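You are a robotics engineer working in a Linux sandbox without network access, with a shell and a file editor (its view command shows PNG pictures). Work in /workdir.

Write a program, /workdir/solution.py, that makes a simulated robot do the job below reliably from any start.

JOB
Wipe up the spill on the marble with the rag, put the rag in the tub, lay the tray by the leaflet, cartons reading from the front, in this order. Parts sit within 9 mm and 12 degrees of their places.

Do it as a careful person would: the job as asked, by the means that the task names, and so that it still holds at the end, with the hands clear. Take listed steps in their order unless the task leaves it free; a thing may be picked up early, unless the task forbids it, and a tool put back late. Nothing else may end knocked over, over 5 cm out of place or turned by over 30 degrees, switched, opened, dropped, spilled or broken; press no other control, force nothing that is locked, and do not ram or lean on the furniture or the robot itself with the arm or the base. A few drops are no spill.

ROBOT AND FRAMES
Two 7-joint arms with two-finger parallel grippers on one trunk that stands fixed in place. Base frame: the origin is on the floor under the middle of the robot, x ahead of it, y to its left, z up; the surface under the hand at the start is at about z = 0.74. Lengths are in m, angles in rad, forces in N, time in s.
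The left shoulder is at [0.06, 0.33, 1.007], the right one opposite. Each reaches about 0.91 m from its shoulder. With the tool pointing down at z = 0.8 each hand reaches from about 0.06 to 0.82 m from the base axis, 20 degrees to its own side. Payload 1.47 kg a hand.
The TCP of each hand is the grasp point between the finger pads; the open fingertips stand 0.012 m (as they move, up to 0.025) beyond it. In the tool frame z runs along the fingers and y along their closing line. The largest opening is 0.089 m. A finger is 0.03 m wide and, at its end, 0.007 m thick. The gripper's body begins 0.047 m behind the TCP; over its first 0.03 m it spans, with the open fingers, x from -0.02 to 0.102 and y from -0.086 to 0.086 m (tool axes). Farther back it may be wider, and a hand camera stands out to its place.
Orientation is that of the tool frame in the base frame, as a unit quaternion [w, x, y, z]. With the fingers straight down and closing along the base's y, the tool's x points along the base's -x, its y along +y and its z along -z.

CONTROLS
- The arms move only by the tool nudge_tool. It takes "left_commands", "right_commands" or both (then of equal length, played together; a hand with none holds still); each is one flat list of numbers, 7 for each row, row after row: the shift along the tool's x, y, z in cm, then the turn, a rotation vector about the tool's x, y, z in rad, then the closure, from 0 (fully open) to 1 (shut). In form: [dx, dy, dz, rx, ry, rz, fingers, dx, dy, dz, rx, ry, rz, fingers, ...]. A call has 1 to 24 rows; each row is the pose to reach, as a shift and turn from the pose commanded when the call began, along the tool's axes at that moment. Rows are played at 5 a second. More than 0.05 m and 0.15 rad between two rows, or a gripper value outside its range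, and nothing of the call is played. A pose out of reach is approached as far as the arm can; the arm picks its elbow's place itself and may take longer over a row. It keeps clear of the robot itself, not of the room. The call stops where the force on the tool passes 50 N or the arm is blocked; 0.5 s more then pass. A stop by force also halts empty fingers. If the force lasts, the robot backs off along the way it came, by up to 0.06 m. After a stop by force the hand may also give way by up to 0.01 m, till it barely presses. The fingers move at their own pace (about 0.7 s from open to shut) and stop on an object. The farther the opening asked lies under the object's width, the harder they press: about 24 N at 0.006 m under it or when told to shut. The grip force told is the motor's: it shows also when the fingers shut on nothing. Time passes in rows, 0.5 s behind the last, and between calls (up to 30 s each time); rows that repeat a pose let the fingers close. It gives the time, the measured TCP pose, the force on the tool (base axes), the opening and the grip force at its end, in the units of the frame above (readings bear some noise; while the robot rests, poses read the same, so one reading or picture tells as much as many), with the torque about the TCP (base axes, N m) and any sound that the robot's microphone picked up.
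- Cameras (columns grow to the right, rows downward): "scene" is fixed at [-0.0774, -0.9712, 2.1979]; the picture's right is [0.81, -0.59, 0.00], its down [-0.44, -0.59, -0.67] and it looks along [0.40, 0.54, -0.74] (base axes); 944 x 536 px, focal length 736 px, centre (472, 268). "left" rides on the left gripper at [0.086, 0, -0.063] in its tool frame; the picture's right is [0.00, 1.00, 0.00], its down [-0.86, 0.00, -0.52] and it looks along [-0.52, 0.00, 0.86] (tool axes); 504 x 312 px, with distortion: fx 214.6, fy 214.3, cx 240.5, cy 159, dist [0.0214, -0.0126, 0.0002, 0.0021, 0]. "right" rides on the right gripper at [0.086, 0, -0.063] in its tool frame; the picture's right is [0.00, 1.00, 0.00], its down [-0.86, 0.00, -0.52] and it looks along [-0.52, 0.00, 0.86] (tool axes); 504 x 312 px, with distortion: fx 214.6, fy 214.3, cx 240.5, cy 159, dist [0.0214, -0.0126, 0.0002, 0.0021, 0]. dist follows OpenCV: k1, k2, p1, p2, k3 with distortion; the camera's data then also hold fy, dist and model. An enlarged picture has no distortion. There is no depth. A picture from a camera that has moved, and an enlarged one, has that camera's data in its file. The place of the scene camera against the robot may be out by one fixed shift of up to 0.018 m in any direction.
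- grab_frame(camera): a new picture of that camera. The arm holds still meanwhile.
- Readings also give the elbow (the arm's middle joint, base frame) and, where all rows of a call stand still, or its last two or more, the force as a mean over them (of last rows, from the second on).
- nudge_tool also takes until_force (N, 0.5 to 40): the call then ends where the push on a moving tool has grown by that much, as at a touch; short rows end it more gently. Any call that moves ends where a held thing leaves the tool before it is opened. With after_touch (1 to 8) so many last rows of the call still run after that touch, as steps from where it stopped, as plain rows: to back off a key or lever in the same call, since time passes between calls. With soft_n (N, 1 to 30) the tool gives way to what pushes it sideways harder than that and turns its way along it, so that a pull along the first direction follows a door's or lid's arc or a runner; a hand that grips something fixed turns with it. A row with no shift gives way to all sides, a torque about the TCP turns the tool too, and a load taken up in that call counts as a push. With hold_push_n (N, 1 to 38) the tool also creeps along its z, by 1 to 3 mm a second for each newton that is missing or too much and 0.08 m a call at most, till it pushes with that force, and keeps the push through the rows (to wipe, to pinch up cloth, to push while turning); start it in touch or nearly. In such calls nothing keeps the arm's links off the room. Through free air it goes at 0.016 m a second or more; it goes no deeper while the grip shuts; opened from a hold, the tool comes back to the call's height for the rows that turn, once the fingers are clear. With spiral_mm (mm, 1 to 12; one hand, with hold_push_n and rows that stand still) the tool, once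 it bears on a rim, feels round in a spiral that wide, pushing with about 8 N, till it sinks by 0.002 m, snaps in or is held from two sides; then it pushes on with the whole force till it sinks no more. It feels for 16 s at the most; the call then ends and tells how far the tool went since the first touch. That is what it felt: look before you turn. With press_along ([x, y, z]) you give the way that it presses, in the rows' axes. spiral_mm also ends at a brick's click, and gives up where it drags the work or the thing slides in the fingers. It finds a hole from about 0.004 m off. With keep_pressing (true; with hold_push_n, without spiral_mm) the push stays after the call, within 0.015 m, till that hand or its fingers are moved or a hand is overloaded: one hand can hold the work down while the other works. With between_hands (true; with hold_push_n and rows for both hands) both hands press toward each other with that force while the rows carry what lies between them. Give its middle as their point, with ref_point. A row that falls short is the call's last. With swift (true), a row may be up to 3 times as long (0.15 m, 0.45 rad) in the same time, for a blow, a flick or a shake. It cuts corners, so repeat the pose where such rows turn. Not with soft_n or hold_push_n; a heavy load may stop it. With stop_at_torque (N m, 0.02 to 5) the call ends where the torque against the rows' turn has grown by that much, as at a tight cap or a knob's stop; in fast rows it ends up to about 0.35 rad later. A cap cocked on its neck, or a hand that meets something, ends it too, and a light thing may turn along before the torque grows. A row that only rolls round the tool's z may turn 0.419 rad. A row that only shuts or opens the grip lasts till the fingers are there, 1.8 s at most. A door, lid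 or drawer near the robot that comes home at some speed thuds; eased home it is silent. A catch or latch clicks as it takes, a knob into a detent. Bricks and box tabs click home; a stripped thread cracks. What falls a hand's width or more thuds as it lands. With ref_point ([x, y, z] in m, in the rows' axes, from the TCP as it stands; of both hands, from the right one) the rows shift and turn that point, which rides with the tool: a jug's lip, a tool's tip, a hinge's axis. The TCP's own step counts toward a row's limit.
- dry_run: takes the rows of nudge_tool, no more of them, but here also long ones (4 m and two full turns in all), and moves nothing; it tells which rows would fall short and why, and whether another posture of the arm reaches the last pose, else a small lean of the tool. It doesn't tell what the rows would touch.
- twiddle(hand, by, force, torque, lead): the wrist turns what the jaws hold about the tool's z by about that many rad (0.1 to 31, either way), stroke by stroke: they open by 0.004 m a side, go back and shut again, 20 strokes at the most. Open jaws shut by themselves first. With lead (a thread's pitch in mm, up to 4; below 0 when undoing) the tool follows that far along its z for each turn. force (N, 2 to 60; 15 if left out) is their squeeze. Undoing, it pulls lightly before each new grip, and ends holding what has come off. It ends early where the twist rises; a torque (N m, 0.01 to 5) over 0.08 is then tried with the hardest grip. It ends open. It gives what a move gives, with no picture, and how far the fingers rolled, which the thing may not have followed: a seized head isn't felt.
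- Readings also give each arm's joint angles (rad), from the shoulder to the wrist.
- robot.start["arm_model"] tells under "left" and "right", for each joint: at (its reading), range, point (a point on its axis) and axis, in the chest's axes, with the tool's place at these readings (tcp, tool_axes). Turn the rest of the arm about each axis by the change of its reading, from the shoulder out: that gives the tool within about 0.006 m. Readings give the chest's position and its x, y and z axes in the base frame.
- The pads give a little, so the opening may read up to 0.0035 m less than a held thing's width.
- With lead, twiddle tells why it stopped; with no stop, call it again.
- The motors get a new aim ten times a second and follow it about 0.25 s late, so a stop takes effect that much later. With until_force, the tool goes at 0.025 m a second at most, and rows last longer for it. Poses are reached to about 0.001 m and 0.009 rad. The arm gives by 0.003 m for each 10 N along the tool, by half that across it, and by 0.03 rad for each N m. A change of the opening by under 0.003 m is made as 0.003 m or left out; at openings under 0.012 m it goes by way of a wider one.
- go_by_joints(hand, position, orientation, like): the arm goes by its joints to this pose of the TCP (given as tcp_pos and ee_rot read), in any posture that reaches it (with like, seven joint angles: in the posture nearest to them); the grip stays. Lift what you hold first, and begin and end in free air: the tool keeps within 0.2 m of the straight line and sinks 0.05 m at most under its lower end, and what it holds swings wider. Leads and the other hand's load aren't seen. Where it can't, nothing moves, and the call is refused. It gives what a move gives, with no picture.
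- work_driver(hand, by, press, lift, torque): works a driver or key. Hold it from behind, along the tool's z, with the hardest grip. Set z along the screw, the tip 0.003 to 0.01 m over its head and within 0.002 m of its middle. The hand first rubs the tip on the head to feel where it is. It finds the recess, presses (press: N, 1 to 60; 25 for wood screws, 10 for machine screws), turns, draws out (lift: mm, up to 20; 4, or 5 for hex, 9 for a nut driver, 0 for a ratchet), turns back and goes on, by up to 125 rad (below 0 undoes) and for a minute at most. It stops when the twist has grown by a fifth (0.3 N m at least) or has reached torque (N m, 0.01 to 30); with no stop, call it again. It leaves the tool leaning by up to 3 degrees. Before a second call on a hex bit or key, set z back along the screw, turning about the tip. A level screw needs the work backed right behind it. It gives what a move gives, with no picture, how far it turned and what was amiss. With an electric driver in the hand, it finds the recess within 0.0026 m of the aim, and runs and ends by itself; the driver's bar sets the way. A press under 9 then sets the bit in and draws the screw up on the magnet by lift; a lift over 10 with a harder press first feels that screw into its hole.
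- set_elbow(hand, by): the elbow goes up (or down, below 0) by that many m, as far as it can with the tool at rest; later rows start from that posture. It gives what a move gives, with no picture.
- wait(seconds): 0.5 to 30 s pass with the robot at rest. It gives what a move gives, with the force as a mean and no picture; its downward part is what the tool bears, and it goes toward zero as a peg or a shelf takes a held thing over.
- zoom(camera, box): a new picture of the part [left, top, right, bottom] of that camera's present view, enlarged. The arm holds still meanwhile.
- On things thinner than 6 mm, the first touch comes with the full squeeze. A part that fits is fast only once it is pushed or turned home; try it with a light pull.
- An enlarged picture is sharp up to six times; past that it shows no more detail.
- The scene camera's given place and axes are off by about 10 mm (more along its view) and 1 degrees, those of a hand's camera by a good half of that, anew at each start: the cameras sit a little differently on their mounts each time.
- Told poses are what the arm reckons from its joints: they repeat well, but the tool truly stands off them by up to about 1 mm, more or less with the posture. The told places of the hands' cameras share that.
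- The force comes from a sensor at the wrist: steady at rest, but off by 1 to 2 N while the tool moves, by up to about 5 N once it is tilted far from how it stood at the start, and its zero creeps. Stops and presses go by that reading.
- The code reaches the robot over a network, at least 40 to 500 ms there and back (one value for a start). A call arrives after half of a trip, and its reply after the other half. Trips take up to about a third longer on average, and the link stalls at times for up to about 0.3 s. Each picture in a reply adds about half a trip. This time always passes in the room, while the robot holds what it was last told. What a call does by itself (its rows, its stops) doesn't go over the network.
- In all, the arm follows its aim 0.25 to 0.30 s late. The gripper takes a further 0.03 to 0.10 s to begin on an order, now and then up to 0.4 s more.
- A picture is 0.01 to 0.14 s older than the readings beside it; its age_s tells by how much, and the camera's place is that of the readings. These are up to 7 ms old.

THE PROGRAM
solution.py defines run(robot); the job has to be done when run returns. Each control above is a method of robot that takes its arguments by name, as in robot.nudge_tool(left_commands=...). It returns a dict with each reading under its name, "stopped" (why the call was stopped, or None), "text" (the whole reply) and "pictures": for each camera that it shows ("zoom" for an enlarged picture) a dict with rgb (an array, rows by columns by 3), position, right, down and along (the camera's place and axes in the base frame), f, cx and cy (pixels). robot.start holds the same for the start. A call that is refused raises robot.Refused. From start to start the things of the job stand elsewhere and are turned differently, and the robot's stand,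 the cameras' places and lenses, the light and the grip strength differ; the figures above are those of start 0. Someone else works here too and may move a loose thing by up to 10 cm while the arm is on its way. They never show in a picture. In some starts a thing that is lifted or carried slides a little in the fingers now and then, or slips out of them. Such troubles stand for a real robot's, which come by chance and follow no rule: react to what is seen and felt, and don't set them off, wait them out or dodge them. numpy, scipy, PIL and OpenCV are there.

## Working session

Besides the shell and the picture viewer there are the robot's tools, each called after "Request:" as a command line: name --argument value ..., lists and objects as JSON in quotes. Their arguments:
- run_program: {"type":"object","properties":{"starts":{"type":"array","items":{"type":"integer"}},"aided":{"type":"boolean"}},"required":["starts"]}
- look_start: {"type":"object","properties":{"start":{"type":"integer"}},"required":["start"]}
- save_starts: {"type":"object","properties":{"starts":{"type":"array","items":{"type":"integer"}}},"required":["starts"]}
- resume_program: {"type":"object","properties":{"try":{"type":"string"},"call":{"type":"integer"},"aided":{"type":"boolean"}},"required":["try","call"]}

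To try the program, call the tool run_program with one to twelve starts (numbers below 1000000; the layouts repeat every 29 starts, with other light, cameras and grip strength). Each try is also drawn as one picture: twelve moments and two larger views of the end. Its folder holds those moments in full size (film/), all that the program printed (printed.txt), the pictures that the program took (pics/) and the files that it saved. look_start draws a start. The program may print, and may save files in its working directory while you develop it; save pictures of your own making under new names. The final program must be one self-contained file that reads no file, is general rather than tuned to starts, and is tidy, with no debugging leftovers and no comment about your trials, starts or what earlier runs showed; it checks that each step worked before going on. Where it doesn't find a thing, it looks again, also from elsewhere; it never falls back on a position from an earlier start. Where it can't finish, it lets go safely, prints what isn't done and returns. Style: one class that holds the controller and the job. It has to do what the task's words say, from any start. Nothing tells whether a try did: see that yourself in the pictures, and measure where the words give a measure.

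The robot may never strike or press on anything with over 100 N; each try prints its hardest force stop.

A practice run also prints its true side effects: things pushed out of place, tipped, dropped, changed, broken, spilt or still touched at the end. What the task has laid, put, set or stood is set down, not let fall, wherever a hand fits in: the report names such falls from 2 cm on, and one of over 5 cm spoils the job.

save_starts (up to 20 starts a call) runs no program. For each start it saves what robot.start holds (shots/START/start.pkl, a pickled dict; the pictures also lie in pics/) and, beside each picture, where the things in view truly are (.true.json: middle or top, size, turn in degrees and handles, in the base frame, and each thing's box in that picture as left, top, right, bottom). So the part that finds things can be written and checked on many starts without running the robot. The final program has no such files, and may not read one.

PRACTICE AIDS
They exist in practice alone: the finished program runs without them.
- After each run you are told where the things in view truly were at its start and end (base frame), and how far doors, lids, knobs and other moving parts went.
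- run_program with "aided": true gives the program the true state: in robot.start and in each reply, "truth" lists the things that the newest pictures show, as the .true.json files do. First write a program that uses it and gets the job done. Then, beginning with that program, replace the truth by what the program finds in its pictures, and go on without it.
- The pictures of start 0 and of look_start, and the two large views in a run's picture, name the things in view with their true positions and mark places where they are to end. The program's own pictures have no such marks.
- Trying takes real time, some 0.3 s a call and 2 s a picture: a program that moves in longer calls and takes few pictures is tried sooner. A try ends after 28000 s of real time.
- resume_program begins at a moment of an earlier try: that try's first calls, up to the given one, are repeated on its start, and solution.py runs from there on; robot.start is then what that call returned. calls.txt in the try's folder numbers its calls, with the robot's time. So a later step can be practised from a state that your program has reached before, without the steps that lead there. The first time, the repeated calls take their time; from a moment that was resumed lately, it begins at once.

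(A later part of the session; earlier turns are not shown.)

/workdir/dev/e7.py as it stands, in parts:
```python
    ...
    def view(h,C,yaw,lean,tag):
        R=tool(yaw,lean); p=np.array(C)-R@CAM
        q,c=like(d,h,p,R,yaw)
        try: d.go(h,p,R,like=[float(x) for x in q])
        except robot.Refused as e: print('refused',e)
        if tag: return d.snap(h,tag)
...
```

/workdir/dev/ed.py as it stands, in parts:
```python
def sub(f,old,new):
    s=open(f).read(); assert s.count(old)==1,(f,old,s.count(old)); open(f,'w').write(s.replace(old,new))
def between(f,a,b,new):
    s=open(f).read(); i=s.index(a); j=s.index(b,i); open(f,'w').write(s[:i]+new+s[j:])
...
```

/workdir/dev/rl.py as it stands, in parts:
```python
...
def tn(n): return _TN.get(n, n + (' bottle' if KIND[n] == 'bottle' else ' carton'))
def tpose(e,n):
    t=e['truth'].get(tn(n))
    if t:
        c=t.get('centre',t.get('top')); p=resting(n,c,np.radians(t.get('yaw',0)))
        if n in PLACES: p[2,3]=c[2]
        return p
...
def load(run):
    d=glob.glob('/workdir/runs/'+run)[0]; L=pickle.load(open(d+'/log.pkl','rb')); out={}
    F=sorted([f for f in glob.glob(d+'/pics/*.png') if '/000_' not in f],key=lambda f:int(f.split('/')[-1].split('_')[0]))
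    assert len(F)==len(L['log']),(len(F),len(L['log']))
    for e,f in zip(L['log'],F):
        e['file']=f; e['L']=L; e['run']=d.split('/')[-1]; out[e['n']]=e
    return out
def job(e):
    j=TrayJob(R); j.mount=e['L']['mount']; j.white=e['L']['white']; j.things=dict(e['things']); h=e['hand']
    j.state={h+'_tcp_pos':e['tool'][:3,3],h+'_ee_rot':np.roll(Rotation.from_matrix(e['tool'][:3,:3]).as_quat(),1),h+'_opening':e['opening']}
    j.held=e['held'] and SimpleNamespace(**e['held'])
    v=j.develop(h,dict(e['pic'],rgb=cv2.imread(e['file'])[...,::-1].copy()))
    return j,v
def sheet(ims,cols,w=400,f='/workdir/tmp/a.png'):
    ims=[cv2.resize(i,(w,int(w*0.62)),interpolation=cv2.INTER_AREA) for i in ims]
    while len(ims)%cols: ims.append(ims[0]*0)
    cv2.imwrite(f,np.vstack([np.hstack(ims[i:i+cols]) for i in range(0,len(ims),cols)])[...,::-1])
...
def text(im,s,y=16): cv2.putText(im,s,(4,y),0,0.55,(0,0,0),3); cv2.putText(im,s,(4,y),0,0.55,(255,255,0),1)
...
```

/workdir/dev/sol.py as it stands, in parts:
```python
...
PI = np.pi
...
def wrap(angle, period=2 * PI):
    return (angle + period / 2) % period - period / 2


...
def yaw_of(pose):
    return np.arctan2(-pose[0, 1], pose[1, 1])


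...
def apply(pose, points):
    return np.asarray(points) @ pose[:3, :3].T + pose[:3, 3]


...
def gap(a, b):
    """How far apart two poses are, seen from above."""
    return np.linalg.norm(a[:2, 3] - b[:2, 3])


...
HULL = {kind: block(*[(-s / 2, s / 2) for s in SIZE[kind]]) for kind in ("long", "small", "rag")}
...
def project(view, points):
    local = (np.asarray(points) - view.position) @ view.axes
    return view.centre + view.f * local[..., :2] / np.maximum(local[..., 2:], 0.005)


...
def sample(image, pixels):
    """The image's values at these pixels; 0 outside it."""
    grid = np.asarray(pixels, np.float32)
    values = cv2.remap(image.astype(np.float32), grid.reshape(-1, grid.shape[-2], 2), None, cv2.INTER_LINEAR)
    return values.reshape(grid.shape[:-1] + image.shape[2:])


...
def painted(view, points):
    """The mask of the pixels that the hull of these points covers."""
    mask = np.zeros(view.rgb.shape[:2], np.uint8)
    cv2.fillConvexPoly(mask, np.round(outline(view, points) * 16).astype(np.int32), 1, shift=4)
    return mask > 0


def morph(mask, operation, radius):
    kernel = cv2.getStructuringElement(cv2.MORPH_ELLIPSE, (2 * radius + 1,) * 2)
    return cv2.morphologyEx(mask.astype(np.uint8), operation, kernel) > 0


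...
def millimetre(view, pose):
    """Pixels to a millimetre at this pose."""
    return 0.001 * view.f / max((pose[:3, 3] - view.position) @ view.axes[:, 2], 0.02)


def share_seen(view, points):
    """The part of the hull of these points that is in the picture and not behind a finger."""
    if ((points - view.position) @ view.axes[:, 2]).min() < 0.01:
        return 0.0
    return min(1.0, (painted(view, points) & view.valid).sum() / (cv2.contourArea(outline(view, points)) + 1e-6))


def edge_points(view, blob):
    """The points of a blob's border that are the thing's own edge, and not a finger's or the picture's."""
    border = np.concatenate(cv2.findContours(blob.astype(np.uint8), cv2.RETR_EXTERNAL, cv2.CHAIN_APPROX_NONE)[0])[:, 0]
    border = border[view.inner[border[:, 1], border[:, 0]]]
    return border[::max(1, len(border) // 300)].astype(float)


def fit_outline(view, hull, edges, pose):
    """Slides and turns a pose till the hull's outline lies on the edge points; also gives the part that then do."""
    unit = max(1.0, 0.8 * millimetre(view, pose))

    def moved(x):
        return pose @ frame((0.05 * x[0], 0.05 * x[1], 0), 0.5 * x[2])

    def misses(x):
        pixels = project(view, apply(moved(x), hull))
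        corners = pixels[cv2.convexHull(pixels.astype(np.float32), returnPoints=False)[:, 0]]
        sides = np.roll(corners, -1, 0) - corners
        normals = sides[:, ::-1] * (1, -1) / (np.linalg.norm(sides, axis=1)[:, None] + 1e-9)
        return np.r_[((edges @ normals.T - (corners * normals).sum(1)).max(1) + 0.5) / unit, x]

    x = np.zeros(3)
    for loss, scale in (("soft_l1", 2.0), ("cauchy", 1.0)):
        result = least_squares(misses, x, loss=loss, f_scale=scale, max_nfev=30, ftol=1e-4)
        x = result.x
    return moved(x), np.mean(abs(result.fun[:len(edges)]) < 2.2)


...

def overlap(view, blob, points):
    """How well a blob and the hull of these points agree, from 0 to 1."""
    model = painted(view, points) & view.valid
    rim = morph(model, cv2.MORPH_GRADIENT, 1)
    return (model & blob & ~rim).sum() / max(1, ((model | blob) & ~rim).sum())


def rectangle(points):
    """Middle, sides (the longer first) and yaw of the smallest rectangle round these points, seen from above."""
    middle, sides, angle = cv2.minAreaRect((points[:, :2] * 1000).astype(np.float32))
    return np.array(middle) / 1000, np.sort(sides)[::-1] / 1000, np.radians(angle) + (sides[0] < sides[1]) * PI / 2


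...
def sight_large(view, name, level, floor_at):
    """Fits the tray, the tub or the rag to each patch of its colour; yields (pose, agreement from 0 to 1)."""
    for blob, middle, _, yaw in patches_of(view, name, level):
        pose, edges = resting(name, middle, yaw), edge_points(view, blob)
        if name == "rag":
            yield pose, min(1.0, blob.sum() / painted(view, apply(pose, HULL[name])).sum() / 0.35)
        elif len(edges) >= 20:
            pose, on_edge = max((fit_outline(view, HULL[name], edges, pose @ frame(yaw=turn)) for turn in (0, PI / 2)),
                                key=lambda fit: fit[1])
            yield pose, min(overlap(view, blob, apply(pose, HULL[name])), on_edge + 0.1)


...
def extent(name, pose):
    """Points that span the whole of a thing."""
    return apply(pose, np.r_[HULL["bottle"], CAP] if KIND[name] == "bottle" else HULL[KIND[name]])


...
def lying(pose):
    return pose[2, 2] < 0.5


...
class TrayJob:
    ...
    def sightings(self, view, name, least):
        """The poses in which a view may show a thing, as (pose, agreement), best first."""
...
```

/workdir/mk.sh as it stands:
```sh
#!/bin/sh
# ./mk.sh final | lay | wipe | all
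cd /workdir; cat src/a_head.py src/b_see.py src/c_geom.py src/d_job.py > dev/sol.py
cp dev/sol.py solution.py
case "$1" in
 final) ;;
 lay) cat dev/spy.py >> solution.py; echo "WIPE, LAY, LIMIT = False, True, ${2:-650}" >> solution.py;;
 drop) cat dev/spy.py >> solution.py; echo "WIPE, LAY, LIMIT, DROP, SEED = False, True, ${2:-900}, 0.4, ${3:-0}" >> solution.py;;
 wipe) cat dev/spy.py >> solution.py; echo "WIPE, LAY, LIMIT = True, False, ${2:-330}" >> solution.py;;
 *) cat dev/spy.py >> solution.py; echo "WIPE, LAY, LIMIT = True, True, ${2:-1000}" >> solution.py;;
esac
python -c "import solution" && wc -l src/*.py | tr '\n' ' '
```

Request:
run_program --starts '[20,22,23,25]'

```text
start 20: the program ran to its end; ended at 607 s after 321 calls; force stops 0; side effects: none; picture: runs/019_start20/film.png
truly, at the start (base frame, m): rag middle [0.558, -0.302, 0.751], its own corners [[0.521, -0.237, 0.743], [0.513, -0.254, 0.745], [0.494, -0.254, 0.743], [0.511, -0.241, 0.758]], 30% lying open; tub top [0.728, -0.35, 0.744], turned -90.0 degrees; guest tray middle [0.633, 0.081, 0.748], turned -82.0 degrees; dental kit carton middle [0.498, 0.408, 0.749], turned -111.0 degrees; comb carton middle [0.592, 0.399, 0.749], turned -93.0 degrees; soap carton middle [0.74, 0.501, 0.749], turned -87.0 degrees; shower cap carton middle [0.734, 0.293, 0.749], turned -102.0 degrees; sewing kit carton middle [0.758, 0.39, 0.749], turned -21.0 degrees; shampoo bottle middle [0.78, -0.045, 0.769], turned -97.0 degrees; conditioner bottle middle [0.535, -0.145, 0.769], turned 36.0 degrees; bath gel bottle middle [0.727, -0.176, 0.769], turned -38.0 degrees
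truly, at the end (base frame, m): rag middle [0.731, -0.352, 0.764], its own corners [[0.708, -0.329, 0.747], [0.697, -0.311, 0.746], [0.672, -0.304, 0.747], [0.688, -0.296, 0.749]], 23% lying open; tub top [0.728, -0.35, 0.744], turned -90.0 degrees; guest tray middle [0.634, 0.082, 0.748], turned -82.0 degrees; dental kit carton middle [0.629, 0.056, 0.752], turned -82.0 degrees; comb carton middle [0.583, 0.052, 0.752], turned -82.0 degrees; soap carton middle [0.671, 0.132, 0.752], turned -82.0 degrees; shower cap carton middle [0.679, 0.065, 0.752], turned -82.0 degrees; sewing kit carton middle [0.69, -0.001, 0.752], turned -81.0 degrees; shampoo bottle middle [0.666, 0.194, 0.772], turned -178.0 degrees; conditioner bottle middle [0.62, 0.185, 0.772], turned 34.0 degrees; bath gel bottle middle [0.57, 0.179, 0.772], turned 40.0 degrees
done: finding the things
done: wiping up the spill
done: putting the rag in the tub
the dental kit is in its place
the comb is in its place
the sewing kit is in its place
the shower cap is in its place
the soap is in its place
the bath gel is in its place
the conditioner is in its place
the shampoo is in its place
done: laying the tray

start 22: the program ran to its end; ended at 499 s after 333 calls; force stops 0; side effects: none; picture: runs/019_start22/film.png
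truly, at the start (base frame, m): rag middle [0.558, -0.252, 0.751], its own corners [[0.521, -0.187, 0.743], [0.513, -0.204, 0.745], [0.494, -0.204, 0.743], [0.511, -0.191, 0.758]], 30% lying open; tub top [0.728, -0.3, 0.744], turned -90.0 degrees; guest tray middle [0.559, 0.157, 0.748], turned 135.0 degrees; dental kit carton middle [0.491, 0.46, 0.749], turned -91.0 degrees; comb carton middle [0.584, 0.437, 0.749], turned -86.0 degrees; soap carton middle [0.791, 0.421, 0.749], turned -114.0 degrees; shower cap carton middle [0.7, 0.368, 0.749], turned -86.0 degrees; sewing kit carton middle [0.679, 0.475, 0.749], turned 34.0 degrees; shampoo bottle middle [0.541, -0.039, 0.769], turned 70.0 degrees; conditioner bottle middle [0.776, -0.046, 0.769], turned 50.0 degrees; bath gel bottle middle [0.617, -0.037, 0.769], turned 107.0 degrees; tub middle [0.728, -0.3, 0.76], turned -90.0 degrees
truly, at the end (base frame, m): rag middle [0.733, -0.303, 0.765], its own corners [[0.708, -0.282, 0.747], [0.699, -0.263, 0.746], [0.673, -0.258, 0.747], [0.689, -0.25, 0.751]], 22% lying open; tub top [0.728, -0.3, 0.744], turned -90.0 degrees; guest tray middle [0.559, 0.157, 0.748], turned 90.0 degrees; dental kit carton middle [0.55, 0.135, 0.752], turned -91.0 degrees; comb carton middle [0.503, 0.137, 0.752], turned -90.0 degrees; soap carton middle [0.603, 0.202, 0.752], turned -90.0 degrees; shower cap carton middle [0.602, 0.135, 0.752], turned -90.0 degrees; sewing kit carton middle [0.602, 0.071, 0.752], turned -89.0 degrees; shampoo bottle middle [0.607, 0.263, 0.772], turned 62.0 degrees; conditioner bottle middle [0.558, 0.263, 0.772], turned -19.0 degrees; bath gel bottle middle [0.51, 0.262, 0.772], turned 97.0 degrees
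done: finding the things
done: wiping up the spill
done: putting the rag in the tub
the dental kit is in its place
the comb is in its place
the sewing kit slipped out of the hand
the sewing kit is in its place
the shower cap is in its place
the soap is in its place
the bath gel is in its place
the conditioner is in its place
the shampoo is in its place
done: laying the tray

start 23: the program ran to its end; ended at 520 s after 297 calls; force stops 0; side effects: none; picture: runs/019_start23/film.png
truly, at the start (base frame, m): rag middle [0.558, -0.302, 0.751], its own corners [[0.521, -0.237, 0.743], [0.513, -0.254, 0.745], [0.494, -0.254, 0.743], [0.511, -0.241, 0.758]], 30% lying open; tub top [0.728, -0.35, 0.744], turned -90.0 degrees; guest tray middle [0.57, 0.121, 0.748], turned -88.0 degrees; dental kit carton middle [0.428, 0.407, 0.749], turned -111.0 degrees; comb carton middle [0.541, 0.424, 0.749], turned -89.0 degrees; soap carton middle [0.775, 0.485, 0.749], turned -77.0 degrees; shower cap carton middle [0.714, 0.201, 0.749], turned -77.0 degrees; sewing kit carton middle [0.675, 0.404, 0.749], turned -137.0 degrees; shampoo bottle middle [0.583, -0.133, 0.769], turned -122.0 degrees; conditioner bottle middle [0.792, 0.222, 0.769], turned -8.0 degrees; bath gel bottle middle [0.791, -0.207, 0.769], turned 95.0 degrees; tub middle [0.728, -0.35, 0.76], turned -90.0 degrees
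truly, at the end (base frame, m): guest tray middle [0.57, 0.121, 0.748], turned -88.0 degrees; dental kit carton middle [0.563, 0.099, 0.752], turned -88.0 degrees; comb carton middle [0.515, 0.095, 0.752], turned -87.0 degrees; soap carton middle [0.611, 0.167, 0.752], turned -87.0 degrees; shower cap carton middle [0.616, 0.101, 0.752], turned -87.0 degrees; sewing kit carton middle [0.619, 0.034, 0.752], turned -88.0 degrees; shampoo bottle middle [0.615, 0.229, 0.772], turned -89.0 degrees; conditioner bottle middle [0.568, 0.228, 0.772], turned 3.0 degrees; bath gel bottle middle [0.516, 0.224, 0.772], turned 149.0 degrees
done: finding the things
done: wiping up the spill
done: putting the rag in the tub
the dental kit is in its place
the comb is in its place
the sewing kit is in its place
the shower cap is in its place
the soap is in its place
the bath gel is in its place
the conditioner is in its place
the shampoo is in its place
done: laying the tray

start 25: the program ran to its end; ended at 450 s after 308 calls; force stops 0; side effects: none; picture: runs/019_start25/film.png
truly, at the start (base frame, m): rag middle [0.558, -0.302, 0.751], its own corners [[0.521, -0.237, 0.743], [0.513, -0.254, 0.745], [0.494, -0.254, 0.743], [0.511, -0.241, 0.758]], 30% lying open; tub top [0.728, -0.35, 0.744], turned -90.0 degrees; guest tray middle [0.634, 0.126, 0.748], turned -87.0 degrees; dental kit carton middle [0.475, 0.363, 0.749], turned -80.0 degrees; comb carton middle [0.57, 0.425, 0.749], turned -84.0 degrees; soap carton middle [0.666, 0.511, 0.749], turned -69.0 degrees; shower cap carton middle [0.646, 0.336, 0.749], turned -89.0 degrees; sewing kit carton middle [0.691, 0.42, 0.749], turned -41.0 degrees; shampoo bottle middle [0.716,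 -0.124, 0.769], turned 81.0 degrees; conditioner bottle middle [0.794, -0.022, 0.769], turned 43.0 degrees; bath gel bottle middle [0.582, -0.084, 0.769], turned -70.0 degrees; tub middle [0.728, -0.35, 0.76], turned -90.0 degrees
truly, at the end (base frame, m): rag middle [0.732, -0.35, 0.767], its own corners [[0.703, -0.334, 0.747], [0.696, -0.316, 0.747], [0.669, -0.314, 0.747], [0.685, -0.304, 0.75]], 23% lying open; tub top [0.728, -0.35, 0.744], turned -90.0 degrees; guest tray middle [0.634, 0.126, 0.748], turned -87.0 degrees; dental kit carton middle [0.627, 0.103, 0.752], turned -87.0 degrees; comb carton middle [0.58, 0.1, 0.752], turned -87.0 degrees; soap carton middle [0.674, 0.172, 0.752], turned -87.0 degrees; shower cap carton middle [0.678, 0.104, 0.752], turned -86.0 degrees; sewing kit carton middle [0.683, 0.039, 0.752], turned -87.0 degrees; shampoo bottle middle [0.676, 0.235, 0.772], turned 34.0 degrees; conditioner bottle middle [0.627, 0.231, 0.772], turned -23.0 degrees; bath gel bottle middle [0.58, 0.227, 0.772], turned -77.0 degrees
done: finding the things
done: wiping up the spill
done: putting the rag in the tub
the dental kit is in its place
the comb is in its place
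the sewing kit is in its place
the shower cap is in its place
the soap is in its place
the bath gel is in its place
the conditioner is in its place
the shampoo is in its place
done: laying the tray
```

```bash
cd /workdir && ls runs/019_start22 && ls runs/019_start22/film && head -c 1500 runs/019_start22/printed.txt; head -5 runs/019_start22/calls.txt
```

```text
calls.txt
film
film.png
pics
printed.txt
solution.py
00_0s.png
01_26s.png
02_53s.png
03_77s.png
04_104s.png
05_132s.png
06_169s.png
07_213s.png
08_264s.png
09_330s.png
10_409s.png
11_499s.png
done: finding the things
done: wiping up the spill
done: putting the rag in the tub
the dental kit is in its place
the comb is in its place
the sewing kit slipped out of the hand
the sewing kit is in its place
the shower cap is in its place
the soap is in its place
the bath gel is in its place
the conditioner is in its place
the shampoo is in its place
done: laying the tray
1 3.1 s go_by_joints
2 5.0 s go_by_joints
3 5.1 s grab_frame
4 8.9 s go_by_joints
5 9.0 s grab_frame
```

View /workdir/runs/019_start22/film.png

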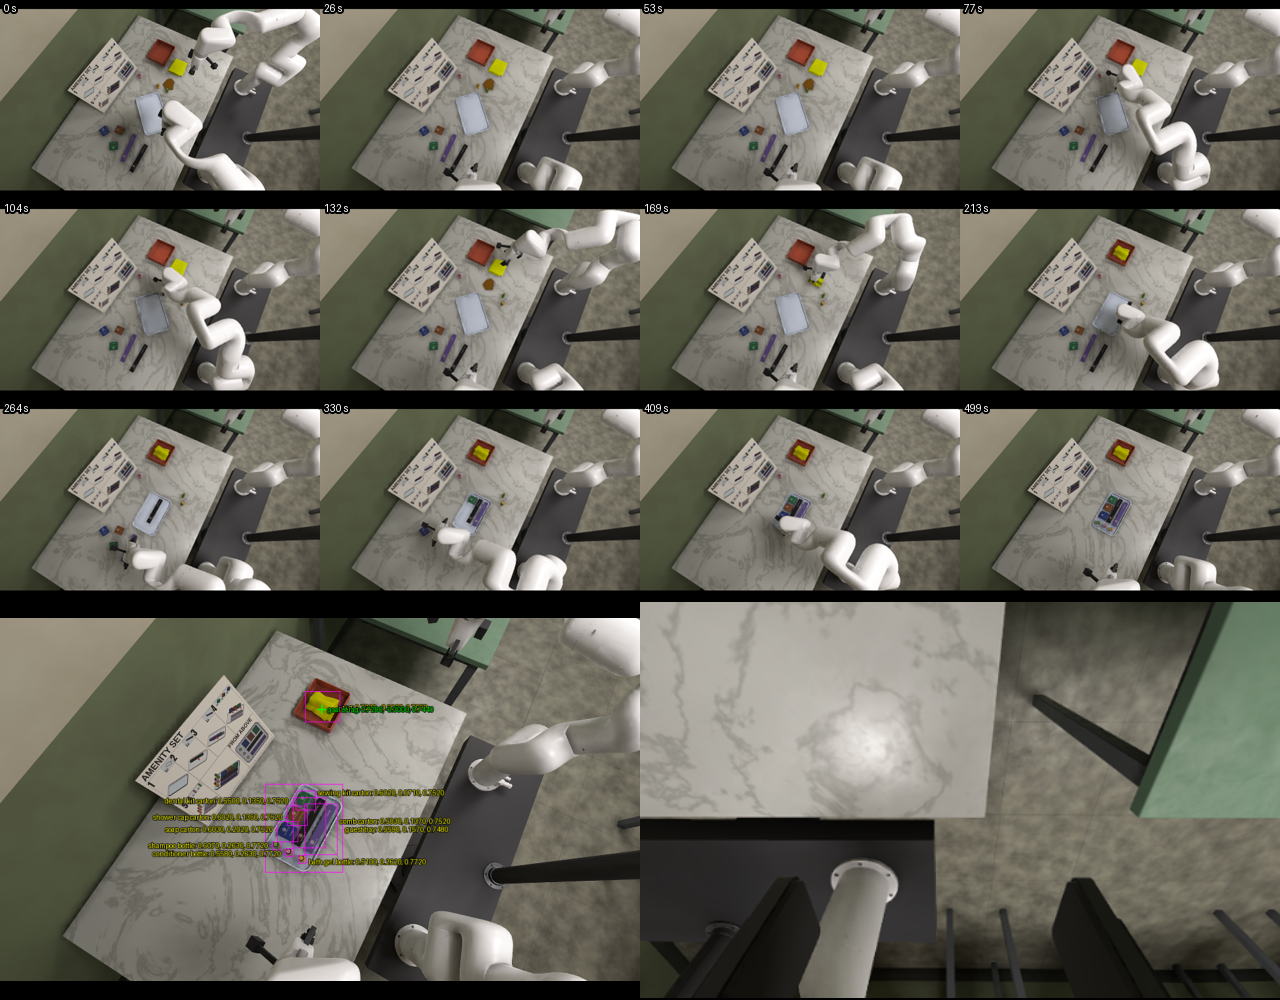

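```bash
cd /workdir && cp solution.py dev/fallback_019.py && python - <<'E'
import json,glob
for n in range(29):
    fs=glob.glob(f'shots/{n}/**/*scene*.true.json',recursive=True)+glob.glob(f'shots/{n}/*scene*.true.json')
    if not fs: print(n,'-'); continue
    T=json.load(open(fs[0])); T=T if isinstance(T,list) else T.get('things',T)
    d={t['name']:t for t in T}
    t=d.get('guest tray'); l=d.get('leaflet')
    print(n,t and (t['centre'],t['yaw']), l and (l.get('centre'),l.get('yaw')))
E
cat tmp/v2.py; cat tmp/v3.py; cat dev/ed.py
```

```text
0 ([0.599, 0.097, 0.748], -80.0) ([0.852, 0.148, 0.873], -87.0)
1 ([0.617, 0.202, 0.748], -87.0) None
2 ([0.599, 0.081, 0.748], -90.0) None
3 ([0.597, 0.093, 0.748], -83.0) None
4 ([0.612, 0.095, 0.748], -86.0) None
5 ([0.605, 0.102, 0.748], -84.0) None
6 ([0.596, 0.092, 0.748], -78.0) None
7 ([0.596, 0.087, 0.748], -87.0) None
8 ([0.56, 0.082, 0.748], 19.0) None
9 ([0.542, 0.134, 0.748], -2.0) None
10 ([0.636, 0.084, 0.748], -94.0) None
11 ([0.61, 0.058, 0.748], 51.0) None
12 ([0.636, 0.206, 0.748], 171.0) None
13 ([0.652, 0.119, 0.748], -99.0) None
14 ([0.663, 0.105, 0.748], 27.0) None
15 ([0.593, 0.138, 0.748], 158.0) None
16 ([0.599, 0.049, 0.748], -106.0) None
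17 ([0.622, 0.094, 0.748], -77.0) None
18 ([0.635, 0.106, 0.748], 62.0) None
19 ([0.659, 0.159, 0.748], -97.0) ([0.952, 0.175, 0.873], -97.0)
20 ([0.633, 0.081, 0.748], -82.0) None
21 ([0.64, 0.095, 0.748], -82.0) ([0.941, 0.05, 0.873], -89.0)
22 ([0.559, 0.157, 0.748], 135.0) None
23 ([0.57, 0.121, 0.748], -88.0) None
24 ([0.611, 0.079, 0.748], 173.0) None
25 ([0.634, 0.126, 0.748], -87.0) None
26 ([0.603, 0.022, 0.748], -85.0) None
27 ([0.601, 0.084, 0.748], -22.0) None
28 ([0.614, 0.075, 0.748], -100.0) None
import sys,pickle,time; sys.path.insert(0,'dev')
from rl import *
D=pickle.load(open('tmp/D.pkl','rb'))
PER={'small':PI/2,'long':PI,'tray':PI,'tub':PI}
def views():
    for s in sorted({p['start'] for p in D}):
        for h in SIDE:
            Q=[p for p in D if p['start']==s and p['hand']==h]
            white=marble_colour([straighten(p['raw']) for p in Q[1:5]])
            for p in Q:
                v=straighten(p['raw']); 
                Rt=v.axes@np.linalg.inv(np.array([[0,1,0],[-0.8556,0,-0.5176],[-0.5176,0,0.8556]]).T)
                T=np.eye(4); T[:3,:3]=Rt; T[:3,3]=v.position-Rt@CAMERA
                v=remount(v,p['mount'])
                for b in finger_blocks(WIDEST): v.valid&=~morph(painted(v,apply(T,b)),cv2.MORPH_DILATE,2)
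                v.T=p['T']; v.file=p['file']
                yield add_colours(v,white)
out=[]; j=TrayJob(R); t0=time.time()
for i,v in enumerate(views()):
    for n,k in KIND.items():
        if k not in sys.argv[1:]: continue
        P=tpose(dict(truth=v.T),n)
        if P is None: continue
        ts=share_seen(v,apply(P,HULL[k])); 
        c=[(p,a,share_seen(v,apply(p,HULL[k]))) for p,a in j.sightings(v,n,0.1)]
        rp=None
        for p,a,s in c:
            if k in LOGO and gap(p,P)<0.01 and s>0.9:
                r=read_print(v,n,p); rp='none' if r is None else ('ok' if abs(wrap(yaw_of(r)-yaw_of(P)))<0.3 else 'WRONG')
        out.append(dict(i=i,n=n,ts=ts,mm=millimetre(v,P),rp=rp,zoom='zoom' in v.file,start='000_' in v.file,c=[((p[:2,3]-P[:2,3])*1000,np.degrees(wrap(yaw_of(p)-yaw_of(P),PER[k])) if k in PER else 0,a,s,p[2,2]>0.5,p[:2,3]) for p,a,s in c]))
pickle.dump(out,open('tmp/out.pkl','wb')); print(time.time()-t0)
import pickle,numpy as np,collections
O=pickle.load(open('tmp/out.pkl','rb'))
for n in dict.fromkeys(o['n'] for o in O):
    E=[];miss=[];false=[]
    for o in O:
        if o['n']!=n: continue
        g=[c for c in o['c'] if c[2]>0.8 and c[3]>0.8]
        near=[c for c in g if np.hypot(*c[0])<30]
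        if near:
            c=max(near,key=lambda c:c[2]); E.append([*c[0],c[1],c[2],o['i'],c[4]])
        elif o['ts']>0.9: miss.append((o['i'],round(max([c[2] for c in o['c'] if np.hypot(*c[0])<30]+[0]),2)))
        false+=[(o['i'],round(c[2],2),tuple(c[5].round(2).tolist())) for c in g if np.hypot(*c[0])>=30]
    E=np.array(E); d=np.hypot(E[:,0],E[:,1])
    print(n,len(E),'mean',E[:,:2].mean(0).round(1),'d50/90/max',np.percentile(d,[50,90,100]).round(1),'worst',int(E[d.argmax(),4]),'yaw max',abs(E[:,2]).max().round(1),'agree10',np.percentile(E[:,3],10).round(2),'lying',E[E[:,5]==0,4])
    print('   miss',[(a,float(b)) for a,b in miss]); print('   false',[(a,float(b),c) for a,b,c in false][:6],len(false))
    r=collections.Counter((o['zoom'],round(o['mm']),o['rp']) for o in O if o['n']==n and o['rp'])
    if r: print('   print',sorted(r.items()))
def sub(f,old,new):
    s=open(f).read(); assert s.count(old)==1,(f,old,s.count(old)); open(f,'w').write(s.replace(old,new))
def between(f,a,b,new):
    s=open(f).read(); i=s.index(a); j=s.index(b,i); open(f,'w').write(s[:i]+new+s[j:])
A,B,C,D=['/workdir/src/%s.py'%n for n in ('a_head','b_see','c_geom','d_job')]
S='/workdir/dev/spy.py'
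```

```bash
cd /workdir && cat > tmp/trayavg.py <<'E'
import sys; sys.path.insert(0,'dev')
from rl import *
acc={}; 
xs=np.arange(-0.16,0.16,0.0005); ys=np.arange(0.11,-0.11,-0.0005)
G=np.stack(np.broadcast_arrays(xs[None,:],ys[:,None],-0.005),-1)
ims=[]
for run in sorted(glob.glob('runs/01[78]_*')):
    E=load(run.split('/')[-1]); k=0
    for n,e in E.items():
        P=tpose(e,'tray')
        if P is None or 'zoom' not in e['file'] or n>70: continue
        j,v=job(e)
        if v.hand not in j.white or share_seen(v,extent('tray',P))<0.97 or millimetre(v,P)<0.9: continue
        im=sample(v.balanced,project(v,apply(P,G))); im/=np.median(im[140:300,160:480])
        acc.setdefault(0,[]).append(im); k+=1
        if k==1: 
            t=np.clip((im-0.5)*300,0,255).astype(np.uint8).copy(); text(t,run[-7:]+' %.0f'%np.degrees(yaw_of(P))); ims.append(t)
print(len(acc[0]))
m=np.median(acc[0],0); ims=[np.clip((m-0.5)*300,0,255).astype(np.uint8)]+ims[:11]
sheet(ims,4)
E
python tmp/trayavg.py
```

```text
5
```

View /workdir/tmp/a.png

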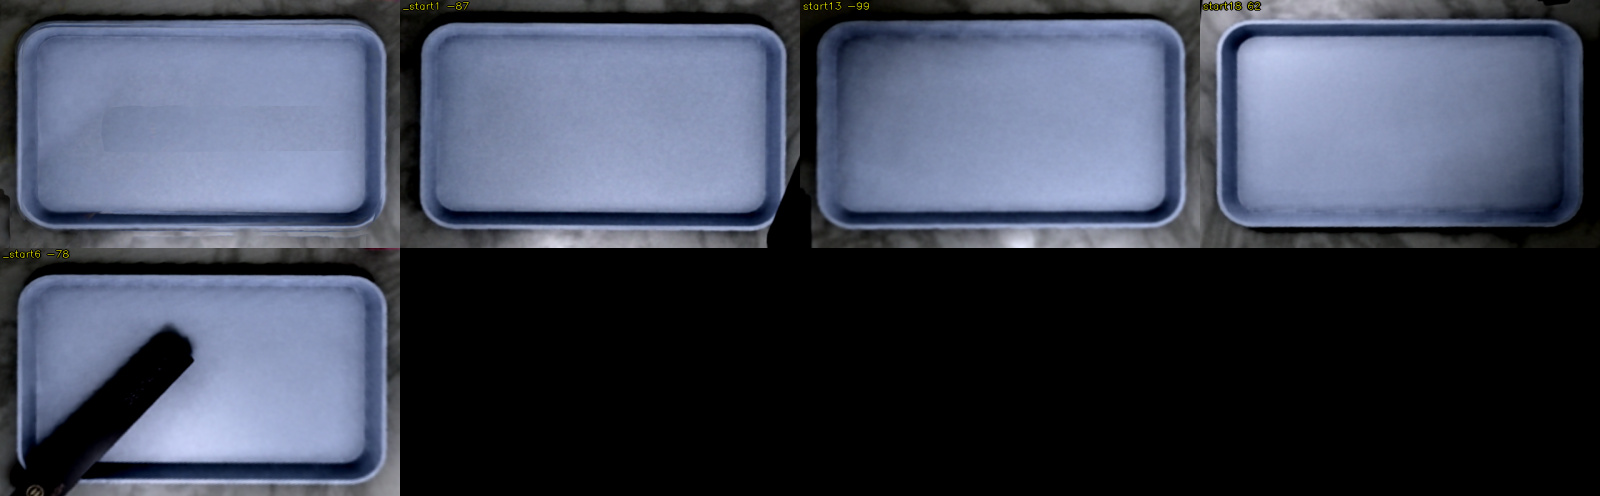

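```bash
cd /workdir && python dev/rl.py 018_start14:tray:100,103 018_start15:tray:79 018_start6:tray:65 && cat > tmp/tr.py <<'E'
import sys; sys.path.insert(0,'dev')
from rl import *
out=[]
for run in sorted(glob.glob('runs/018_*')):
    E=load(run.split('/')[-1])
    for n,e in E.items():
        P=tpose(e,'tray')
        if P is None or 'zoom' not in e['file'] or 'locate' not in e['where'] or 'tray' not in e['things']: continue
        j,v=job(e)
        if v.hand not in j.white or share_seen(v,extent('tray',P))<0.8: continue
        s=j.sightings(v,'tray',0.1)
        if not s: print(run,n,'NONE'); continue
        p,a=s[0]; out.append((a,1000*gap(p,P),abs(np.degrees(wrap(yaw_of(p)-yaw_of(P),PI)))))
        if a<0.88 or out[-1][1]>3: print(run,n,np.round(out[-1],2))
out=np.array(out); print(len(out),np.percentile(out,[5,50,95,100],axis=0).round(2))
E
time python tmp/tr.py
```

```text
runs/018_start11 112 [0.67 0.79 0.09]
runs/018_start11 176 [0.33 3.2  2.35]
runs/018_start11 315 [ 0.28 13.35  0.64]
runs/018_start13 133 [0.81 0.93 0.1 ]
runs/018_start13 177 [ 0.27 54.73 79.58]
runs/018_start13 220 [0.8  0.87 0.1 ]
runs/018_start13 324 [ 0.31 30.92  3.24]
runs/018_start14 100 [0.65 1.74 0.34]
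runs/018_start14 103 [0.75 1.44 0.41]
runs/018_start14 110 [0.55 2.66 0.34]
runs/018_start14 115 [0.68 1.42 0.26]
runs/018_start14 118 [0.78 0.43 0.57]
runs/018_start14 121 [0.76 2.16 0.01]
runs/018_start14 126 [0.64 1.64 0.1 ]
runs/018_start14 130 [0.85 0.79 0.18]
runs/018_start14 133 [0.65 1.76 0.3 ]
runs/018_start14 137 [0.68 1.36 0.47]
runs/018_start14 146 [ 0.32 67.18  2.31]
runs/018_start14 234 [0.35 3.95 1.23]
runs/018_start14 380 [0.33 1.48 0.38]
runs/018_start14 433 [0.33 1.62 0.56]
runs/018_start15 79 [0.77 0.36 0.78]
runs/018_start15 86 [0.73 1.26 0.47]
runs/018_start15 90 [0.75 0.33 0.84]
runs/018_start15 93 [0.78 1.3  0.42]
runs/018_start15 96 [0.74 1.23 0.67]
runs/018_start15 99 [0.71 0.71 0.85]
runs/018_start15 102 [0.68 0.57 0.2 ]
runs/018_start15 110 [0.77 0.3  0.65]
runs/018_start15 117 [0.72 1.42 0.51]
runs/018_start15 292 [ 0.26 21.73  2.01]
runs/018_start15 342 [ 0.22 73.46 89.67]
runs/018_start15 370 [ 0.26 73.7  89.8 ]
runs/018_start15 442 [0.28 2.02 1.84]
runs/018_start15 522 [ 0.29 13.89  0.33]
runs/018_start15 565 [ 0.29 13.52  0.35]
runs/018_start18 223 [0.42 1.26 0.59]
runs/018_start18 333 [0.32 0.89 0.13]
runs/018_start2 203 [0.27 5.88 0.47]
runs/018_start2 204 [0.6  1.6  0.26]
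runs/018_start2 314 [ 0.28 14.38  0.34]
runs/018_start3 129 [ 0.33 18.89  0.52]
runs/018_start3 215 [0.37 2.38 0.37]
runs/018_start3 278 [0.33 2.35 0.43]
runs/018_start3 346 [0.46 1.07 0.36]
runs/018_start3 412 [0.45 0.92 0.33]
runs/018_start6 65 [0.84 1.5  0.27]
runs/018_start6 124 [0.51 1.4  0.25]
runs/018_start6 173 [0.63 1.26 0.12]
runs/018_start6 252 [0.53 1.1  0.19]
runs/018_start6 366 [0.42 1.26 0.25]
115 [[ 0.28  0.1   0.1 ]
 [ 1.    1.05  0.42]
 [ 1.   19.75  2.1 ]
 [ 1.   73.7  89.8 ]]
real	0m19.296s
user	0m21.117s
sys	0m0.537s
```

View /workdir/tmp/a.png

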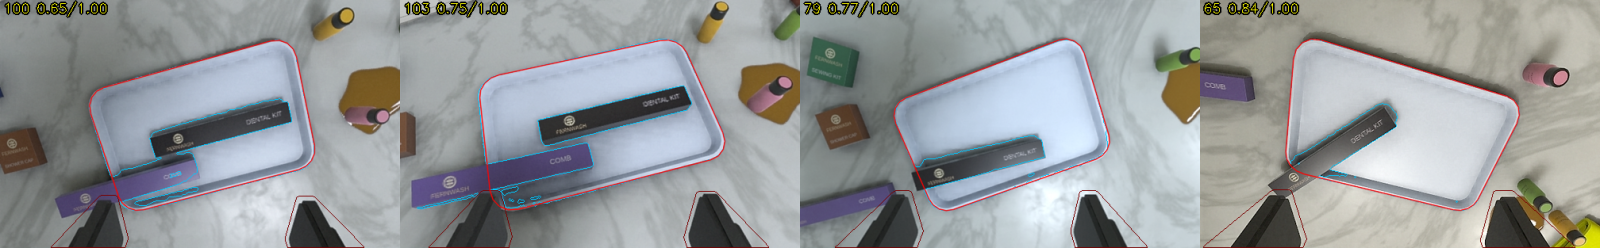

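```bash
cd /workdir && python tmp/v2.py tray tub small && python tmp/v3.py > tmp/before.txt; PYTHONPATH=dev python - <<'E'
from ed import *
between(B,'def edge_points','def fit_outline','''def edge_points(view, blob):
    """The points of a blob's border that are the thing's own edge: not in a dent, nor a finger's or the picture's."""
    border = np.concatenate(cv2.findContours(blob.astype(np.uint8), cv2.RETR_EXTERNAL, cv2.CHAIN_APPROX_NONE)[0])[:, 0]
    hull = cv2.fillConvexPoly(np.zeros(blob.shape, np.uint8), cv2.convexHull(border), 1)
    depth = cv2.distanceTransform(hull, cv2.DIST_L2, 3)
    border = border[(view.inner & (depth < 3 + 0.06 * depth.max()))[border[:, 1], border[:, 0]]]
    return border[::max(1, len(border) // 300)].astype(float)


''')
between(B,'def overlap','def rectangle','''def outlined(view, blob, pose, hull):
    """The part of a hull's outline, as far as it is in view, that the blob's border follows."""
    line = morph(painted(view, apply(pose, hull)), cv2.MORPH_GRADIENT, 1) & view.inner
    near = morph(blob, cv2.MORPH_GRADIENT, max(2, round(2.5 * millimetre(view, pose))))
    return (near & line).sum() / max(20, line.sum())


''')
sub(B,'''            yield pose, min(overlap(view, blob, apply(pose, HULL[name])), on_edge + 0.1)''','''            yield pose, min(outlined(view, blob, pose, HULL[name]) + 0.1, on_edge + 0.15, 1.0)''')
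E
./mk.sh final; python tmp/v2.py tray tub small && python tmp/v3.py > tmp/after.txt; cat tmp/before.txt; echo; cat tmp/after.txt; python tmp/tr.py
```

```text
35.56636452674866
  241 src/a_head.py   296 src/b_see.py   246 src/c_geom.py   805 src/d_job.py  1588 total 32.95557904243469
tray 49 mean [0.9 0.2] d50/90/max [1.6 3.5 6.2] worst 29 yaw max 0.6 agree10 1.0 lying []
   miss []
   false [] 0
tub 32 mean [ 2.4 -0.7] d50/90/max [2.5 7.1 9.5] worst 0 yaw max 0.7 agree10 0.97 lying []
   miss []
   false [] 0
sewing kit 66 mean [0.2 0.3] d50/90/max [1.3 2.9 9.4] worst 131 yaw max 2.3 agree10 1.0 lying []
   miss [(5, 0.0)]
   false [(9, 0.94, (0.91, -0.03))] 1
   print [((False, 0, 'none'), 3), ((False, 0, 'ok'), 15), ((False, 1, 'ok'), 43)]
shower cap 85 mean [0.5 0.4] d50/90/max [ 1.3  2.7 11.3] worst 29 yaw max 3.1 agree10 1.0 lying []
   miss [(56, 0.0), (91, 0.0), (107, 0.0), (125, 0.0)]
   false [(9, 0.94, (0.91, 0.01))] 1
   print [((False, 0, 'none'), 5), ((False, 0, 'ok'), 21), ((False, 1, 'none'), 1), ((False, 1, 'ok'), 56)]
soap 63 mean [0.3 0.4] d50/90/max [1.1 3.8 6.1] worst 0 yaw max 7.2 agree10 1.0 lying []
   miss []
   false [(9, 0.81, (0.9, 0.05))] 1
   print [((False, 0, 'none'), 5), ((False, 0, 'ok'), 12), ((False, 1, 'none'), 1), ((False, 1, 'ok'), 32), ((True, 3, 'ok'), 8)]

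tray 49 mean [0.9 0.2] d50/90/max [1.6 3.5 6.2] worst 29 yaw max 0.6 agree10 1.0 lying []
   miss []
   false [] 0
tub 32 mean [ 2.1 -0.5] d50/90/max [2.4 5.9 9.5] worst 0 yaw max 0.6 agree10 0.98 lying []
   miss []
   false [] 0
sewing kit 66 mean [0.2 0.3] d50/90/max [1.3 2.9 9. ] worst 131 yaw max 2.5 agree10 1.0 lying []
   miss [(5, 0.0)]
   false [(9, 0.94, (0.91, -0.03))] 1
   print [((False, 0, 'none'), 3), ((False, 0, 'ok'), 15), ((False, 1, 'ok'), 43)]
shower cap 85 mean [0.5 0.4] d50/90/max [ 1.3  2.7 11.3] worst 29 yaw max 3.1 agree10 1.0 lying []
   miss [(56, 0.0), (91, 0.0), (107, 0.0), (125, 0.0)]
   false [(9, 0.94, (0.91, 0.01))] 1
   print [((False, 0, 'none'), 5), ((False, 0, 'ok'), 21), ((False, 1, 'none'), 1), ((False, 1, 'ok'), 56)]
soap 63 mean [0.3 0.4] d50/90/max [1.1 3.9 6.1] worst 0 yaw max 7.2 agree10 1.0 lying []
   miss []
   false [(9, 0.81, (0.9, 0.05))] 1
   print [((False, 0, 'none'), 5), ((False, 0, 'ok'), 12), ((False, 1, 'ok'), 33), ((True, 3, 'ok'), 8)]
runs/018_start18 223 [0.84 1.18 0.57]
runs/018_start2 203 [0.8  2.9  0.57]
115 [[0.89 0.1  0.07]
 [1.   1.01 0.41]
 [1.   2.14 0.81]
 [1.   2.9  1.21]]
```

```bash
cd /workdir && cat > tmp/bo.py <<'E'
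import sys; sys.path.insert(0,'dev')
from rl import *
import time
out=[]; t0=time.time()
B=['bath gel','conditioner','shampoo']
for run in sorted(sum([glob.glob('runs/'+a) for a in (sys.argv[1:] or ['018_*'])],[])):
    E=load(run.split('/')[-1])
    for n,e in E.items():
        if 'locate' not in e['where'] and 'look_at' not in e['where']: continue
        if e['hand'] not in e['L']['white']: continue
        v=None
        for b in B:
            t=e['truth'].get(tn(b))
            if not t or (e['held'] and e['held']['name']==b): continue
            P=tpose(e,b)
            if v is None: j,v=job(e)
            if share_seen(v,extent(b,P))<0.97 or millimetre(v,P)<0.75: continue
            ly=t['tilt']>45
            if not ly and (n%3): continue
            s=[x for x in j.sightings(v,b,0.1) if gap(x[0],P)<0.06]
            if not s: out.append((run[5:],n,b,ly,0,99,False,millimetre(v,P))); continue
            p,a=s[0]; out.append((run[5:],n,b,ly,a,1000*gap(p,P),lying(p),millimetre(v,P)))
for ly in (False,True):
    O=[o for o in out if o[3]==ly]; ok=[o for o in O if o[4]>0.84]
    if not O: continue
    print('lying' if ly else 'standing',len(O),'accepted',len(ok),'wrong kind',[(o[0],o[1],o[2][:4]) for o in ok if o[6]!=ly])
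    print('  err',np.percentile([o[5] for o in ok if o[6]==ly],[50,90,99,100]).round(1),'bad',[(o[0],o[1],o[2][:4],round(o[5])) for o in ok if o[5]>4])
    print('  low',[(o[0][4:],o[1],o[2][:4],round(float(o[4]),2),round(o[7],1)) for o in O if o[4]<=0.84 and (o[7]>1.5 or ly)])
print(time.time()-t0)
E
python tmp/bo.py | sed 's/np.float64//g'; python dev/rl.py 018_start15:cond:378,440,458,476 018_start18:bath:229,232,236,252 018_start14:bath:332
```

```text
standing 179 accepted 177 wrong kind []
  err [1.1 2.5 3.5 4.3] bad [('018_start2', 270, 'cond', 4)]
  low []
lying 66 accepted 66 wrong kind []
  err [ 2.2 18.5 26.1 27. ] bad [('018_start15', 377, 'cond', 7), ('018_start15', 378, 'cond', 5), ('018_start15', 440, 'sham', 11), ('018_start15', 441, 'sham', 13), ('018_start15', 442, 'sham', 12), ('018_start15', 446, 'sham', 11), ('018_start15', 449, 'sham', 11), ('018_start15', 451, 'sham', 9), ('018_start15', 452, 'sham', 9), ('018_start15', 457, 'sham', 13), ('018_start15', 458, 'sham', 11), ('018_start18', 223, 'cond', 26), ('018_start18', 224, 'cond', 18), ('018_start18', 231, 'cond', 27), ('018_start18', 232, 'cond', 25), ('018_start18', 233, 'cond', 25), ('018_start18', 235, 'cond', 12), ('018_start18', 236, 'cond', 10), ('018_start18', 237, 'cond', 10), ('018_start18', 239, 'cond', 10), ('018_start18', 240, 'cond', 9), ('018_start18', 243, 'cond', 6), ('018_start18', 244, 'cond', 5), ('018_start18', 252, 'cond', 23), ('018_start18', 253, 'cond', 18), ('018_start18', 254, 'cond', 23), ('018_start18', 260, 'cond', 19)]
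  low []
35.430758476257324
```

```bash
cd /workdir && python dev/rl.py 018_start15:cond:378 018_start15:sham:440,458,476 018_start18:cond:224,232,236,252,254,260 018_start14:bath:332 018_start14:cond:332
```

```text
(no output)
```

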